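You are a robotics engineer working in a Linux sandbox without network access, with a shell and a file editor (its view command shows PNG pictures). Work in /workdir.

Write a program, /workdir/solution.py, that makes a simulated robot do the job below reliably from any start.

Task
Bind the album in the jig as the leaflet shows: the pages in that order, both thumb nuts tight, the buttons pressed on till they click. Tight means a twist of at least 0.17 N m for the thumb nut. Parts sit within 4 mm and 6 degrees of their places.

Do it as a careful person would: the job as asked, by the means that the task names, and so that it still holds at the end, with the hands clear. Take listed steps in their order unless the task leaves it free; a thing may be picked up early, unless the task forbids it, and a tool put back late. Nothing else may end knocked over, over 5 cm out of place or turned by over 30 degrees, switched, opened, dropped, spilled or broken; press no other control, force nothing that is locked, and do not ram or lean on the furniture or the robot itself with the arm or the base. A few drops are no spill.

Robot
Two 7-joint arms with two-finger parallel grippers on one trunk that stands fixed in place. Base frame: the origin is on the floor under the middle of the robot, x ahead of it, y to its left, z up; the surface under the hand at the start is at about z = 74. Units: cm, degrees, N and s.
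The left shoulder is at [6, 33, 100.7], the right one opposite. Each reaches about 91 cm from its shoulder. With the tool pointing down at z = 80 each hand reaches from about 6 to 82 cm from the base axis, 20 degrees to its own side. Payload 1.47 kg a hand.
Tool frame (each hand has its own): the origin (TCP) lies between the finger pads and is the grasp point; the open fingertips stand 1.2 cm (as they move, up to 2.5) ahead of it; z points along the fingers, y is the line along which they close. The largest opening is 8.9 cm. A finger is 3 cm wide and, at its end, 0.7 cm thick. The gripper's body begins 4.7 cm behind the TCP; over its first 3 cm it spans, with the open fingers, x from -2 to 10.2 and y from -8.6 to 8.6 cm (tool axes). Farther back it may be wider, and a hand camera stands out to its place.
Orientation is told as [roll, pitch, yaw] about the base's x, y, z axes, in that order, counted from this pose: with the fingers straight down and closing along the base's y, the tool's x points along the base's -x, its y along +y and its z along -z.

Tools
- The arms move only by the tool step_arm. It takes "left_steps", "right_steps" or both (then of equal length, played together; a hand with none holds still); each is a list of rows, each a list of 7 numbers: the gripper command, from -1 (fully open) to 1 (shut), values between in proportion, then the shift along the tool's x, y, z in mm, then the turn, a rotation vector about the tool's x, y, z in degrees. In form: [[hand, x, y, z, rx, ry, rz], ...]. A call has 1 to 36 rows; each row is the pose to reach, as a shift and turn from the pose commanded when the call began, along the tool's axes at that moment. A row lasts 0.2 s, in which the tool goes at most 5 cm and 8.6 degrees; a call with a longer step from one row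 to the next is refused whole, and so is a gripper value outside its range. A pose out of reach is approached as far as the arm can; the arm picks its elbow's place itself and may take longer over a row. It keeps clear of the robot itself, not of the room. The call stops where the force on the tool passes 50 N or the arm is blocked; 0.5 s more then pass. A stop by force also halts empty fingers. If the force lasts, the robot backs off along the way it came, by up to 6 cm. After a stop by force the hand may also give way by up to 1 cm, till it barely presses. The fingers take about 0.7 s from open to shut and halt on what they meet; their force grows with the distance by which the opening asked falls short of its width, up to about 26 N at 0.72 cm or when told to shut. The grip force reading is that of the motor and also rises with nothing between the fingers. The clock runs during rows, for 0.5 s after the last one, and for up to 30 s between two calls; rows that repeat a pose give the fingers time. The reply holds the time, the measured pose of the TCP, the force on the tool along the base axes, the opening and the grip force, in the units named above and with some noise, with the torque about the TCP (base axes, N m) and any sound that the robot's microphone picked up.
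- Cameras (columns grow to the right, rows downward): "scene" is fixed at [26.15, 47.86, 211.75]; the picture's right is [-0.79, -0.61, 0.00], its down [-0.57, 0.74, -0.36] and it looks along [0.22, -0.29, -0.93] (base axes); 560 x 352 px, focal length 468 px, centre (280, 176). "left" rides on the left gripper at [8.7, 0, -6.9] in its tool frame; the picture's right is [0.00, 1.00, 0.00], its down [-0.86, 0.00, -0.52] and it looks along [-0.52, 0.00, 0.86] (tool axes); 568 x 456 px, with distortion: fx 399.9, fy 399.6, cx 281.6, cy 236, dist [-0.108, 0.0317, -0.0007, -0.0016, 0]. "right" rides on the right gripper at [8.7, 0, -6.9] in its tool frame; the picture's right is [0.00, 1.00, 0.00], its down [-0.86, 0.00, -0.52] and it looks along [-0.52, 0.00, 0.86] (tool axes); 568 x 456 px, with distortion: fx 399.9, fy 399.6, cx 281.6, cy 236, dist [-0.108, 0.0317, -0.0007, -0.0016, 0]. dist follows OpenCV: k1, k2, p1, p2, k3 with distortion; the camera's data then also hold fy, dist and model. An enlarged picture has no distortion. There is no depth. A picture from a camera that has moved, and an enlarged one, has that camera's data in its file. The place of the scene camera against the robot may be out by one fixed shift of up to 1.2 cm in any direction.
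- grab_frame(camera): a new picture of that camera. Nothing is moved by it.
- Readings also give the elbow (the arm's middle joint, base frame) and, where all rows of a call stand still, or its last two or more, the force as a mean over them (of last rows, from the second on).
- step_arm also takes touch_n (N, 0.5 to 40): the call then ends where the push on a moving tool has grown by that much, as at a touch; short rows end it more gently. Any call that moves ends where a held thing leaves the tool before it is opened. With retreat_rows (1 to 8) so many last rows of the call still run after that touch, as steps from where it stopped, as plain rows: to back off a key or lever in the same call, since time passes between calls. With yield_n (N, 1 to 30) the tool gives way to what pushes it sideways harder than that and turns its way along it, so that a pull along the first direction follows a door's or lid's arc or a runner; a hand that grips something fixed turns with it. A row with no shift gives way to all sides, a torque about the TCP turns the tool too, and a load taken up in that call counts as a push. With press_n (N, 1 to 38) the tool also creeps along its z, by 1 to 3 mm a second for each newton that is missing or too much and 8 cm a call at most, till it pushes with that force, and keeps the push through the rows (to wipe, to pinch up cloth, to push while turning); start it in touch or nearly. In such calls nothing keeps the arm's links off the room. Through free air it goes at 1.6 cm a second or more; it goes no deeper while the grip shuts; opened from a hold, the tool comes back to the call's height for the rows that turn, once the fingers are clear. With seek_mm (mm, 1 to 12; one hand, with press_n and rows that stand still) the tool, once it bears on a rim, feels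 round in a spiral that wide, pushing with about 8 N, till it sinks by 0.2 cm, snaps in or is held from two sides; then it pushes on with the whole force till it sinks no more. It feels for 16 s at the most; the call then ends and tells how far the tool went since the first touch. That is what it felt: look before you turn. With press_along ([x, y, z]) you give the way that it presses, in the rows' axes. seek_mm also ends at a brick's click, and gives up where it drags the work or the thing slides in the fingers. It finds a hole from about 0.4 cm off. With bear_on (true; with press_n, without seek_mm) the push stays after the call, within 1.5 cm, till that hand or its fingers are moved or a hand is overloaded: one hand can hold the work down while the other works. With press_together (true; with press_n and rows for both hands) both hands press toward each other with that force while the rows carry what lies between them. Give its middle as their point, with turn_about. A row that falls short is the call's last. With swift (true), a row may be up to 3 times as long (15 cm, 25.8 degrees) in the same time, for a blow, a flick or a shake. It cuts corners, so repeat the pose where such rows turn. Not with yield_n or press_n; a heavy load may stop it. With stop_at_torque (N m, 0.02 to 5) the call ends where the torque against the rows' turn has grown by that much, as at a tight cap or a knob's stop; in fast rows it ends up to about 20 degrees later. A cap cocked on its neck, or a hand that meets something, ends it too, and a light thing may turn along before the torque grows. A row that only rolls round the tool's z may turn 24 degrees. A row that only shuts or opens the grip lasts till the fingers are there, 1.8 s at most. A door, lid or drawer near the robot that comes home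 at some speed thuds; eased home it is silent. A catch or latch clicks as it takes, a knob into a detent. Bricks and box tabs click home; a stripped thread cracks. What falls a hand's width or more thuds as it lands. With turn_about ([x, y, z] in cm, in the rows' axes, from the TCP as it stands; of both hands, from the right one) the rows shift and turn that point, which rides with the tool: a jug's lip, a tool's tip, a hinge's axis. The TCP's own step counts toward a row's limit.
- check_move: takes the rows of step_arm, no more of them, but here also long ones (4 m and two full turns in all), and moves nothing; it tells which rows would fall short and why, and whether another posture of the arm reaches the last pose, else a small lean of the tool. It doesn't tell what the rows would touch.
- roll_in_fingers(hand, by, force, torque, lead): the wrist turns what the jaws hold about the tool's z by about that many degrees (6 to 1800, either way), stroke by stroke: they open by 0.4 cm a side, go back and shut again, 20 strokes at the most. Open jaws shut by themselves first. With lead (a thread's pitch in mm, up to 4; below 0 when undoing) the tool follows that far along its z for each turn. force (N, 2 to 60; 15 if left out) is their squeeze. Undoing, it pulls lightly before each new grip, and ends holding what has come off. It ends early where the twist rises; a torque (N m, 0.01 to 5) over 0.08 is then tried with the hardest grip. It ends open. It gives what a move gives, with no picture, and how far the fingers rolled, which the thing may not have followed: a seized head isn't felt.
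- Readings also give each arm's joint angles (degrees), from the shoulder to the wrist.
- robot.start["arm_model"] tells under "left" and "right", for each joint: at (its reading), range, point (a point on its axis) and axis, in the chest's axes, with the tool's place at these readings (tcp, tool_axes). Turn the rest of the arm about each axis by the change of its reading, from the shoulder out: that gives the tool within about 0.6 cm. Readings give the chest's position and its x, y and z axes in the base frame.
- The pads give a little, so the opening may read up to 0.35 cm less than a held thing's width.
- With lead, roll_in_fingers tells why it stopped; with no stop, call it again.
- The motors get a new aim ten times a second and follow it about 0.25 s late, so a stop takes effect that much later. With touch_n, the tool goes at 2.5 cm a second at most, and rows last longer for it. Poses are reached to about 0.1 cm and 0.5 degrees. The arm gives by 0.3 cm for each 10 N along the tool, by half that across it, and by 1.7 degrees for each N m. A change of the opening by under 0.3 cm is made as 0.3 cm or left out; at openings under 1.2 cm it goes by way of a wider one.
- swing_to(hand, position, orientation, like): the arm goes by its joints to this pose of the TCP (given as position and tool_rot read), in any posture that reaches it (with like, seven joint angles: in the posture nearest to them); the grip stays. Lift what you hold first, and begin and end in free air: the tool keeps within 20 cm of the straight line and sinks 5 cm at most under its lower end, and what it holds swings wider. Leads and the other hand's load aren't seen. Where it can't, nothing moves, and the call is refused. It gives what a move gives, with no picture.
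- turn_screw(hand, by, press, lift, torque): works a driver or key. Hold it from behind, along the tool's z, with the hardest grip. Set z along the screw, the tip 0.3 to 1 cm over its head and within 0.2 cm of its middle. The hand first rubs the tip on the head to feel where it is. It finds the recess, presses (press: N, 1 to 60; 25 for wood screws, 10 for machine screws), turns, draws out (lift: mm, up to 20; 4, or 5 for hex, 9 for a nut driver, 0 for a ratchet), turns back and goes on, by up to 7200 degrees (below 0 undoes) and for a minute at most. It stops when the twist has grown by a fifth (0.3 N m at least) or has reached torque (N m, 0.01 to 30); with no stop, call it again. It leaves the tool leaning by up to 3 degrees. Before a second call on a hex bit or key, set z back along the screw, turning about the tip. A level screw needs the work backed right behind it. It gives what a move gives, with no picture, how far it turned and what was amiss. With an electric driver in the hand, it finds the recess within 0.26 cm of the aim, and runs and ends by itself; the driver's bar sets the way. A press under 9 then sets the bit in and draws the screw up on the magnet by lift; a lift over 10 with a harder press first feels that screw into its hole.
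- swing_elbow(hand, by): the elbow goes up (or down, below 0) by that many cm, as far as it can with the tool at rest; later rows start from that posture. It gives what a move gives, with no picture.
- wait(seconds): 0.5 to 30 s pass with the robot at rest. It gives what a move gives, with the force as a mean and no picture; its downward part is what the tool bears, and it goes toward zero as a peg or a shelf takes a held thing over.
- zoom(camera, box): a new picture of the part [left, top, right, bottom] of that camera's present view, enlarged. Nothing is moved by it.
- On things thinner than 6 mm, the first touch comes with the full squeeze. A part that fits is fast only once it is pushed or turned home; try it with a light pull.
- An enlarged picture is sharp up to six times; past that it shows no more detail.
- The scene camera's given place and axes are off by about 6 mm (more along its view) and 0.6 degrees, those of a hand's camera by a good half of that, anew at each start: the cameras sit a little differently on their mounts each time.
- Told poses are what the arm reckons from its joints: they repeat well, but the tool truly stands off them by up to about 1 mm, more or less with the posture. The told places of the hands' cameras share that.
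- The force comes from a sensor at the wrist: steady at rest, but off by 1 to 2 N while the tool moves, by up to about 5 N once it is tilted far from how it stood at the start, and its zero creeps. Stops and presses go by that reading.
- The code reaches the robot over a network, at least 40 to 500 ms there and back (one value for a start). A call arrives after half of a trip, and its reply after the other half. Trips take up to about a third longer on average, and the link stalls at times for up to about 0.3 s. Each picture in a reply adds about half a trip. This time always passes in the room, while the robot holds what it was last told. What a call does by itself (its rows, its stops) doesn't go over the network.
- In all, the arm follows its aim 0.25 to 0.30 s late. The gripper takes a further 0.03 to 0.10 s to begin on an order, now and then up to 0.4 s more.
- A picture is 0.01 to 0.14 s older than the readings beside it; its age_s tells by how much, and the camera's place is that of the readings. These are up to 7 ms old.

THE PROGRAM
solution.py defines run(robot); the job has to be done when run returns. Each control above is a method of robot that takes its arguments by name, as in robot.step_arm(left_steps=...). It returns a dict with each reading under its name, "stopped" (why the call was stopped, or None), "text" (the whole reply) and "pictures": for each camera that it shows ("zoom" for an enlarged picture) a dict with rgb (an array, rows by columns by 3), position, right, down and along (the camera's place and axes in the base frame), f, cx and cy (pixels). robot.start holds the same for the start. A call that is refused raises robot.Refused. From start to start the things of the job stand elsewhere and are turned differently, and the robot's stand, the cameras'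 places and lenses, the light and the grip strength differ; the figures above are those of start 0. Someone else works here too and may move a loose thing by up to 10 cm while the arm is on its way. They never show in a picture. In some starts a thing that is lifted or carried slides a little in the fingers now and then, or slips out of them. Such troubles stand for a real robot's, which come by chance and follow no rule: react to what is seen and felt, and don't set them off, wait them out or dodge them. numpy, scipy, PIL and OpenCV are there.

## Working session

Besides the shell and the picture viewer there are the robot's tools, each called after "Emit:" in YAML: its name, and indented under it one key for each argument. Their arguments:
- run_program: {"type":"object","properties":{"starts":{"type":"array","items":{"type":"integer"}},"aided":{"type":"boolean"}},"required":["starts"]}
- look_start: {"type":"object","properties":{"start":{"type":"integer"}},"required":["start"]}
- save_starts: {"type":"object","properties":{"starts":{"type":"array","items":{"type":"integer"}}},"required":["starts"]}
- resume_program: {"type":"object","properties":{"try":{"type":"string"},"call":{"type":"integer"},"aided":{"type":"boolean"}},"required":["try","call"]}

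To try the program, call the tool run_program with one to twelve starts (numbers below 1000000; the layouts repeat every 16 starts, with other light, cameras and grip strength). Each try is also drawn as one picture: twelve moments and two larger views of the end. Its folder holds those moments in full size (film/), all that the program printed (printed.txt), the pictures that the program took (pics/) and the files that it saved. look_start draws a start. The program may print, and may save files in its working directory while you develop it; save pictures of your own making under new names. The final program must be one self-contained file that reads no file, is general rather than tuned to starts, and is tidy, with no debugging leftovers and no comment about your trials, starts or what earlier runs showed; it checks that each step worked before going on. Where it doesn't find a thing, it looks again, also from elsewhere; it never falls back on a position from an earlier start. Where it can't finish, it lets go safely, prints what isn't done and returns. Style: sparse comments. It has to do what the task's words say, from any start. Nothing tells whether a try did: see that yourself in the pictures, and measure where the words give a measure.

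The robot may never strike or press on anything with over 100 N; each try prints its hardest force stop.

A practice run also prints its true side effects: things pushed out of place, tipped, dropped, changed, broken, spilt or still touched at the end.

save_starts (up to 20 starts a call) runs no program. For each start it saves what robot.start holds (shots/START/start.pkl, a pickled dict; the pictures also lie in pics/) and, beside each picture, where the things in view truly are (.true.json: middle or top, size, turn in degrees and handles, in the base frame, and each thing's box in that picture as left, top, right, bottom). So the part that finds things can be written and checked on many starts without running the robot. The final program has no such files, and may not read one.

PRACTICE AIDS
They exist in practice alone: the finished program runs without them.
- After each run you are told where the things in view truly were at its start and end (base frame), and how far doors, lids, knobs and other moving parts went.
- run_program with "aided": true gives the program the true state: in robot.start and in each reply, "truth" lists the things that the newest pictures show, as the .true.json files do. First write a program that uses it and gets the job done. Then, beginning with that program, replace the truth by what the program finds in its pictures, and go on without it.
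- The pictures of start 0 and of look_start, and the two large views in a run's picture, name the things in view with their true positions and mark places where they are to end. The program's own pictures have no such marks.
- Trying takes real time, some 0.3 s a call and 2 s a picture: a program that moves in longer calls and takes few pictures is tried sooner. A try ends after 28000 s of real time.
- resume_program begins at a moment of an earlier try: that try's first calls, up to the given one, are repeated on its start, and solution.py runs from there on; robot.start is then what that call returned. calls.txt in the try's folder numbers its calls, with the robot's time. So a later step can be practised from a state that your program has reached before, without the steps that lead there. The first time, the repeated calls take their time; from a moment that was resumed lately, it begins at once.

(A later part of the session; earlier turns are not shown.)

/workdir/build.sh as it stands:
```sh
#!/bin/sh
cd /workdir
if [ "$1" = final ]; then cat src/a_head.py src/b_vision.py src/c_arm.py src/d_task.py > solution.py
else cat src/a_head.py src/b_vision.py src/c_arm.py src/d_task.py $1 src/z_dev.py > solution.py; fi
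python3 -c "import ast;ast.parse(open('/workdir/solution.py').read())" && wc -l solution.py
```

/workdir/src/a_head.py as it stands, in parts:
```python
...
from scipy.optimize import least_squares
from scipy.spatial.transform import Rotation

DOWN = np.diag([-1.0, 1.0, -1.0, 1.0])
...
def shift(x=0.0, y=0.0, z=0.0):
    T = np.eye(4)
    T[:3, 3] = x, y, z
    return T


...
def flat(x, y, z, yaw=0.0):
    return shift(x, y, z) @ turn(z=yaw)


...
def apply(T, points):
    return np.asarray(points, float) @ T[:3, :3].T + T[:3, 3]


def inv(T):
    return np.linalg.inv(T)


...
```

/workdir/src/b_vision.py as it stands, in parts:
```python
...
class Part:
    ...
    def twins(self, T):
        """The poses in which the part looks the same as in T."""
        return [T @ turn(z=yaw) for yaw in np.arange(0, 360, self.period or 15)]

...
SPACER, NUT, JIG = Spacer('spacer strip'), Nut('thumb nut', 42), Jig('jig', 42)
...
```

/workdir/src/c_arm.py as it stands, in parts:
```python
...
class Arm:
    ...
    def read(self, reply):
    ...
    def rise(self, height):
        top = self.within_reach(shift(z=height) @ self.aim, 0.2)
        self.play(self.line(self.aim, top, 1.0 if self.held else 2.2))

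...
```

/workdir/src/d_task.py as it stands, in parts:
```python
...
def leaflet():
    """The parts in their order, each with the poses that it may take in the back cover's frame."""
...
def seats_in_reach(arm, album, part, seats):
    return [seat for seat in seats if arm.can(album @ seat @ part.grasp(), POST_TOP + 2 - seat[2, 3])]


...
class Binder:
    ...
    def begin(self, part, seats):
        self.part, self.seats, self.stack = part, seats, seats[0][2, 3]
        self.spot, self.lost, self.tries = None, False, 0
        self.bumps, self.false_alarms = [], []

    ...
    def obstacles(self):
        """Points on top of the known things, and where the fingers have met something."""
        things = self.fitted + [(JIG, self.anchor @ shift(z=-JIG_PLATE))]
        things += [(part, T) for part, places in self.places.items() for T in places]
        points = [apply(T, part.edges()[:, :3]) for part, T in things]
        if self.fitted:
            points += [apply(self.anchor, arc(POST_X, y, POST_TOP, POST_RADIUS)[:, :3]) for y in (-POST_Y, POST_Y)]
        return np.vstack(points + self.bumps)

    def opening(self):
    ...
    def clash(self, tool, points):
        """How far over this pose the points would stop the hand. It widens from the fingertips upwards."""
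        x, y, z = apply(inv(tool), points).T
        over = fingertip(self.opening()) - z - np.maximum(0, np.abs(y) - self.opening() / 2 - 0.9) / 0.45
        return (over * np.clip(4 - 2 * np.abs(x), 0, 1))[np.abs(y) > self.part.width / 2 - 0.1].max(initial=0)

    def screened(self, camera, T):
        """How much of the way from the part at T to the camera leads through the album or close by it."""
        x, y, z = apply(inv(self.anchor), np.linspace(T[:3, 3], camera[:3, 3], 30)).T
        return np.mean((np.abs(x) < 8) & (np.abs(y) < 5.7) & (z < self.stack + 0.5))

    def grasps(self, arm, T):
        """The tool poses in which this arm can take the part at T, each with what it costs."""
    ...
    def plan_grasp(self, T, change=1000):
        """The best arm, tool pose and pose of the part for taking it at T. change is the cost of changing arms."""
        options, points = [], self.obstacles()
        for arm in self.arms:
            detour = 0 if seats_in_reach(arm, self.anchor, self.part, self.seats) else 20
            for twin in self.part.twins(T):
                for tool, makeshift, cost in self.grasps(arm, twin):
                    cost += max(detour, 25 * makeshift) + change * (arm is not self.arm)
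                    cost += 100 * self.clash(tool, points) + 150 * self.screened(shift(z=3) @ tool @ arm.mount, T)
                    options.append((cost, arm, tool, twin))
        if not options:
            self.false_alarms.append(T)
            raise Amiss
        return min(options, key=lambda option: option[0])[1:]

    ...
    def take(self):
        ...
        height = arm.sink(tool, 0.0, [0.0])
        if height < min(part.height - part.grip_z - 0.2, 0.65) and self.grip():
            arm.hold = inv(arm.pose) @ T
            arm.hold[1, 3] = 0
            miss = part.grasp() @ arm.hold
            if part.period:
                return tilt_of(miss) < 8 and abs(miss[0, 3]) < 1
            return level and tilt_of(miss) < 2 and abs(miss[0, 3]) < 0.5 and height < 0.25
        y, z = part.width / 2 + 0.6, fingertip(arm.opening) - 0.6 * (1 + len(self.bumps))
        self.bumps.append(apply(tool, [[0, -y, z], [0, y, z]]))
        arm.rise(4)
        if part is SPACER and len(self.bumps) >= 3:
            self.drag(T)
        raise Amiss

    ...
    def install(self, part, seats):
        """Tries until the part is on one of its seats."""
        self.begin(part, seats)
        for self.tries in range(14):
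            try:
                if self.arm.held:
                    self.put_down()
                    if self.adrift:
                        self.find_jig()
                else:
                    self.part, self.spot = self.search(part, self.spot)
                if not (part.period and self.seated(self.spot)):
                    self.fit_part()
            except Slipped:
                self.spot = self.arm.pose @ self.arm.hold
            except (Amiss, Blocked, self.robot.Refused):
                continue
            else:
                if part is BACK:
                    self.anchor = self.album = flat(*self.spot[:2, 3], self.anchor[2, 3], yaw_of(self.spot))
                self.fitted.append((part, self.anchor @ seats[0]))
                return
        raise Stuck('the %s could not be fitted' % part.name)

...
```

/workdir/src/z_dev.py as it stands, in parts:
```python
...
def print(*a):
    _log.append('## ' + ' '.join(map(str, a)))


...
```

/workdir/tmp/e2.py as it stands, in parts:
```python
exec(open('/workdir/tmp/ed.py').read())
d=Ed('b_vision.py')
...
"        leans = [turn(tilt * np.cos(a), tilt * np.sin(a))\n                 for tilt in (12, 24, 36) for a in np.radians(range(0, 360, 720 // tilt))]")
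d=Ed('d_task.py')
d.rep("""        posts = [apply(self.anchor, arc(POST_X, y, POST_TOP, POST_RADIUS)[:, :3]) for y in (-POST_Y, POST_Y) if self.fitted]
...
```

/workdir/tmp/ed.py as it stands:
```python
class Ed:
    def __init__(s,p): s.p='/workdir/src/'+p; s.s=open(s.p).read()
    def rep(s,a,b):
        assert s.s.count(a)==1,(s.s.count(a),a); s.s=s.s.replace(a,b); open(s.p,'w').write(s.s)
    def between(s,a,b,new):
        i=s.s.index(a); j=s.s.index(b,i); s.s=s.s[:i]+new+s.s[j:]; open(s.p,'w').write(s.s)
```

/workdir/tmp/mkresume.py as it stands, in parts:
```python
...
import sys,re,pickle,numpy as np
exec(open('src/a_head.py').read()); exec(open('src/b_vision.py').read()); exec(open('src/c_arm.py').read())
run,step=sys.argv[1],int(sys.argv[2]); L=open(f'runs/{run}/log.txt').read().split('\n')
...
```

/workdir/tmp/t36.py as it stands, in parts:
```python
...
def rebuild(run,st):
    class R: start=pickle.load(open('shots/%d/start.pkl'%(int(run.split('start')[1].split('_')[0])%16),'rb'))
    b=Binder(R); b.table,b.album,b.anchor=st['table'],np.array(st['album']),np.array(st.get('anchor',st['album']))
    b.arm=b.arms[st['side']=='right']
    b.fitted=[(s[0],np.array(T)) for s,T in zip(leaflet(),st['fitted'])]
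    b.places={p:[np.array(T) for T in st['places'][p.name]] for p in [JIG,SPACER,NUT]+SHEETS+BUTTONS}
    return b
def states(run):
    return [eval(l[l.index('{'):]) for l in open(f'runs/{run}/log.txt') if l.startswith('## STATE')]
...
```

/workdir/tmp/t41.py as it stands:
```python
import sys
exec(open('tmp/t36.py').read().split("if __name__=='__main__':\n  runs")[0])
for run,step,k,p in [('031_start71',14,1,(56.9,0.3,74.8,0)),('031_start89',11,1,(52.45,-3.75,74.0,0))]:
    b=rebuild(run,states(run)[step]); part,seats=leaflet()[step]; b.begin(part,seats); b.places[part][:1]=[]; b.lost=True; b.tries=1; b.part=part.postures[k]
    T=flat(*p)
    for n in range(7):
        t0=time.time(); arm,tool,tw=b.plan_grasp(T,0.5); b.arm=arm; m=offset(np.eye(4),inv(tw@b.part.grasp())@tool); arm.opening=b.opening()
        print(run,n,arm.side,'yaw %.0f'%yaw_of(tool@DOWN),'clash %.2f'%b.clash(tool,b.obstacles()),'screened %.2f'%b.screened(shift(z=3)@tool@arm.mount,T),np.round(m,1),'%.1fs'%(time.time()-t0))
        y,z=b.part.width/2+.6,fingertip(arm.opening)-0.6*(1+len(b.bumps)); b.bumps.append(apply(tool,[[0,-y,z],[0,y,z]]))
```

```bash
cd /workdir && cat > tmp/t42.py <<'E'
import sys
exec(open('tmp/t36.py').read().split("if __name__=='__main__':\n  runs")[0])
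run='031_start89'; st=states(run)[11]
def options(b,T):
    out=[]; points=b.obstacles()
    for arm in b.arms:
        detour = 0 if seats_in_reach(arm, b.anchor, b.part, b.seats) else 20
        for twin in b.part.twins(T):
            for tool,mk,cost in b.grasps(arm,twin):
                out.append((cost+max(detour,25*mk)+100*b.clash(tool,points)+150*b.screened(shift(z=3)@tool@arm.mount,T),tool))
    return out
def fingers(tool,w): return apply(tool,[[0,-w/2-.6,1.9],[0,w/2+.6,1.9]])
for p in [(52.45,-3.75,74.0,0),(45,-8,74,0),(70,-5,74,0)]:
  b=rebuild(run,st); part,seats=leaflet()[11]; b.begin(part,seats); b.places[part][:1]=[]; b.part=part.postures[1]; T=flat(*p); O=options(b,T); w=b.part.width
  for mode in ['old',(60,1.5),(60,0.7),(100,1.5),(100,3),(200,1.5),(200,3)]:
    N=[]
    for a in np.radians(range(0,360,15)):
      for d in (0.05,0.2,0.4,0.7,1.0):
        n=np.array([np.cos(a),np.sin(a)]); bumps=[]
        for k in range(14):
            def extra(tool):
                if not bumps: return 0
                if mode=='old':
                    x,y,z=apply(inv(tool),np.vstack(bumps)).T; return 60*np.clip(4-2*np.abs(x),0,1)[np.abs(y)>w/2-.1].max(initial=0)
                f=fingers(tool,w); return mode[0]*np.exp(-((f[:,None]-np.vstack(bumps))**2).sum(2)/mode[1]).sum()/2
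            tool=min(O,key=lambda o:o[0]+extra(o[1]))[1]; o=w+(0.5 if bumps else 1)
            C=apply(tool,[[x,y,2.5] for x in(-1.5,1.5) for y in(-o/2-.7,o/2+.7)])
            if ((C[:,:2]-T[:2,3])@n).max()<w/2+d: break
            bumps.append(fingers(tool,w))
        else: k=99
        N.append(k)
    N=np.array(N); print(p[:2],mode,'<=3: %.2f <=6: %.2f <=10: %.2f'%((N<=3).mean(),(N<=6).mean(),(N<=10).mean()))
E
time python3 tmp/t42.py
```

```text
(52.45, -3.75) old <=3: 0.17 <=6: 0.17 <=10: 0.17
(52.45, -3.75) (60, 1.5) <=3: 0.33 <=6: 0.43 <=10: 0.57
(52.45, -3.75) (60, 0.7) <=3: 0.32 <=6: 0.43 <=10: 0.50
(52.45, -3.75) (100, 1.5) <=3: 0.33 <=6: 0.43 <=10: 0.57
(52.45, -3.75) (100, 3) <=3: 0.33 <=6: 0.33 <=10: 0.60
(52.45, -3.75) (200, 1.5) <=3: 0.33 <=6: 0.43 <=10: 0.70
(52.45, -3.75) (200, 3) <=3: 0.33 <=6: 0.57 <=10: 0.85
(45, -8) old <=3: 0.10 <=6: 0.10 <=10: 0.10
(45, -8) (60, 1.5) <=3: 0.46 <=6: 0.55 <=10: 0.57
(45, -8) (60, 0.7) <=3: 0.49 <=6: 0.54 <=10: 0.54
(45, -8) (100, 1.5) <=3: 0.53 <=6: 0.57 <=10: 0.73
(45, -8) (100, 3) <=3: 0.46 <=6: 0.55 <=10: 0.71
(45, -8) (200, 1.5) <=3: 0.49 <=6: 0.69 <=10: 0.79
(45, -8) (200, 3) <=3: 0.49 <=6: 0.79 <=10: 0.93
(70, -5) old <=3: 0.30 <=6: 0.30 <=10: 0.30
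(70, -5) (60, 1.5) <=3: 0.33 <=6: 0.43 <=10: 0.57
(70, -5) (60, 0.7) <=3: 0.32 <=6: 0.43 <=10: 0.53
(70, -5) (100, 1.5) <=3: 0.33 <=6: 0.43 <=10: 0.57
(70, -5) (100, 3) <=3: 0.33 <=6: 0.33 <=10: 0.60
(70, -5) (200, 1.5) <=3: 0.33 <=6: 0.43 <=10: 0.63
(70, -5) (200, 3) <=3: 0.33 <=6: 0.60 <=10: 0.77
real	0m58.961s
user	0m59.061s
sys	0m0.089s
```

```bash
cd /workdir && python3 - <<'E'
exec(open('/workdir/tmp/ed.py').read())
d=Ed('d_task.py')
d.rep('''        """Points on top of the known things, and where the fingers have met something."""''','''        """Points on top of the known things."""''')
d.rep('''        return np.vstack(points + self.bumps)
''','''        return np.vstack(points)
''')
d.rep('''    def screened(self, camera, T):''','''    def repeats(self, tool):
        """How near the fingers come at this pose to where they have met something."""
        fingers = [[0, side * (self.part.width / 2 + 0.6), 2] for side in (-1, 1)]
        return sum(np.exp(-cdist(apply(tool, fingers), apply(bump, fingers)) ** 2 / 3).sum() for bump in self.bumps)

    def screened(self, camera, T):''')
d.rep('''                    cost += 100 * self.clash(tool, points) + 150 * self.screened(shift(z=3) @ tool @ arm.mount, T)
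''','''                    cost += 100 * (self.clash(tool, points) + self.repeats(tool))
                    cost += 150 * self.screened(shift(z=3) @ tool @ arm.mount, T)
''')
d.between('''        y, z = part.width / 2 + 0.6, fingertip''','''        arm.rise(4)
        if part is SPACER and''','''        self.bumps.append(tool)
''')
a=Ed('a_head.py')
a.rep('''from scipy.spatial.transform import Rotation
''','''from scipy.spatial.distance import cdist
from scipy.spatial.transform import Rotation
''')
E
sed -i 's/y,z=b.part.width.*$/b.bumps.append(tool)/' tmp/t41.py; python3 tmp/t41.py; sed -n '/def take/,/def touch_top/p' src/d_task.py
```

```text
031_start71 0 left yaw 90 clash 0.34 screened 0.00 [1. 0. 0. 0. 0. 0.] 0.1s
031_start71 1 left yaw 90 clash 0.36 screened 0.00 [1. 0. 0. 0. 0. 0.] 0.1s
031_start71 2 left yaw 90 clash 0.36 screened 0.00 [1. 0. 0. 0. 0. 0.] 0.1s
031_start71 3 left yaw 90 clash 0.36 screened 0.00 [1. 0. 0. 0. 0. 0.] 0.1s
031_start71 4 left yaw 90 clash 6.29 screened 0.00 [-1.  0.  0.  0.  0.  0.] 0.1s
031_start71 5 left yaw 90 clash 0.36 screened 0.00 [1. 0. 0. 0. 0. 0.] 0.1s
031_start71 6 left yaw 150 clash 4.99 screened 0.00 [ 1. -0.  0.  0.  0.  0.] 0.1s
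031_start89 0 right yaw -150 clash -0.00 screened 0.00 [-0.  0.  0.  0.  0. -0.] 0.1s
031_start89 1 left yaw 120 clash -0.00 screened 0.00 [ 0.  0.  0.  0.  0. -0.] 0.1s
031_start89 2 left yaw 165 clash -0.00 screened 0.00 [ 0. -0.  0.  0.  0.  0.] 0.1s
031_start89 3 left yaw 75 clash 0.00 screened 0.00 [ 0.  0.  0.  0.  0. -0.] 0.1s
031_start89 4 left yaw 135 clash -0.00 screened 0.00 [1. 0. 0. 0. 0. 0.] 0.1s
031_start89 5 left yaw 135 clash -0.00 screened 0.00 [-1.  0.  0.  0.  0.  0.] 0.1s
031_start89 6 right yaw -135 clash -0.00 screened 0.00 [ 0.  0.  0.  0.  0. -0.] 0.2s
    def take(self):
        """Grips the part. False if it was hard to get at, so that it sits badly in the fingers."""
        looks = None
        for _ in range(4):
            looks = looks or self.approach()
        if not looks:
            raise Amiss
        arm, part, (view, T), level = self.arm, self.part, looks[1], True
        if not part.period:
            tops = [apply(seen, [0, 0, part.height]) for _, seen in looks]
            T = shift(*(crossing([view.camera[:3, 3] for view, _ in looks], tops) - tops[1])) @ T
            z = min(self.ground(part, T) + np.array(part.levels), key=lambda z: abs(z - T[2, 3]))
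            level = tilt_of(T) < 8 and abs(T[2, 3] - z) < 0.3
            if level:
                T = fit(view, part, flat(*T[:2, 3], z, yaw_of(T)), [0.3, 0.3, 0, 0, 0, 0])
        best, tool, T = self.plan_grasp(T)
        if best is not arm:
            raise Amiss
        if np.abs(offset(arm.aim, tool)[3:]).max() > 3:
            arm.travel(shift(z=arm.aim[2, 3] - tool[2, 3]) @ tool, lambda P: 0, touch_n=8)
        height = arm.sink(tool, 0.0, [0.0])
        if height < min(part.height - part.grip_z - 0.2, 0.65) and self.grip():
            arm.hold = inv(arm.pose) @ T
            arm.hold[1, 3] = 0
            miss = part.grasp() @ arm.hold
            if part.period:
                return tilt_of(miss) < 8 and abs(miss[0, 3]) < 1
            return level and tilt_of(miss) < 2 and abs(miss[0, 3]) < 0.5 and height < 0.25
        self.bumps.append(tool)
        arm.rise(4)
        if part is SPACER and len(self.bumps) >= 3:
            self.drag(T)
        raise Amiss

    def touch_top(self, T):
```

```bash
cd /workdir && python3 - <<'E'
exec(open('/workdir/tmp/ed.py').read())
d=Ed('d_task.py')
d.rep('''100 * (self.clash(tool, points) + self.repeats(tool))''','''100 * (self.clash(tool, points) + np.sqrt(self.repeats(tool)))''')
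E
python3 tmp/t41.py; awk 'length>120' src/[a-d]*.py; grep -n "identify\|'search'" src/z_dev.py; ./build.sh tmp/stress.py; rm -rf src_old6; cp -r src src_old6
```

```text
031_start71 0 left yaw 90 clash 0.34 screened 0.00 [1. 0. 0. 0. 0. 0.] 0.1s
031_start71 1 left yaw 90 clash 0.36 screened 0.00 [1. 0. 0. 0. 0. 0.] 0.1s
031_start71 2 left yaw 90 clash 0.36 screened 0.00 [1. 0. 0. 0. 0. 0.] 0.1s
031_start71 3 left yaw 90 clash 0.36 screened 0.00 [1. 0. 0. 0. 0. 0.] 0.1s
031_start71 4 left yaw 90 clash 0.36 screened 0.00 [1. 0. 0. 0. 0. 0.] 0.1s
031_start71 5 left yaw 90 clash 0.36 screened 0.00 [1. 0. 0. 0. 0. 0.] 0.1s
031_start71 6 left yaw 90 clash 0.36 screened 0.00 [1. 0. 0. 0. 0. 0.] 0.1s
031_start89 0 right yaw -150 clash -0.00 screened 0.00 [-0.  0.  0.  0.  0. -0.] 0.1s
031_start89 1 left yaw 120 clash -0.00 screened 0.00 [ 0.  0.  0.  0.  0. -0.] 0.1s
031_start89 2 left yaw 165 clash -0.00 screened 0.00 [ 0. -0.  0.  0.  0.  0.] 0.1s
031_start89 3 left yaw 75 clash 0.00 screened 0.00 [ 0.  0.  0.  0.  0. -0.] 0.1s
031_start89 4 left yaw 135 clash -0.00 screened 0.00 [0. 0. 0. 0. 0. 0.] 0.1s
031_start89 5 right yaw -135 clash -0.00 screened 0.00 [ 0.  0.  0.  0.  0. -0.] 0.1s
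031_start89 6 right yaw -90 clash 0.00 screened 0.00 [ 0.  0.  0.  0.  0. -0.] 0.1s
108:_trace(Binder, 'search', None, lambda b, r, part, near: [part, near, r])
1659 solution.py
```

```bash
cd /workdir && python3 - <<'E'
exec(open('/workdir/tmp/ed.py').read())
d=Ed('d_task.py')
d.rep('''            except Slipped:
                self.spot''','''            except Slipped:
                print('The %s slipped out of the fingers and is taken anew.' % part.name)
                self.spot''')
E
./build.sh tmp/stress.py
```

```text
1660 solution.py
```

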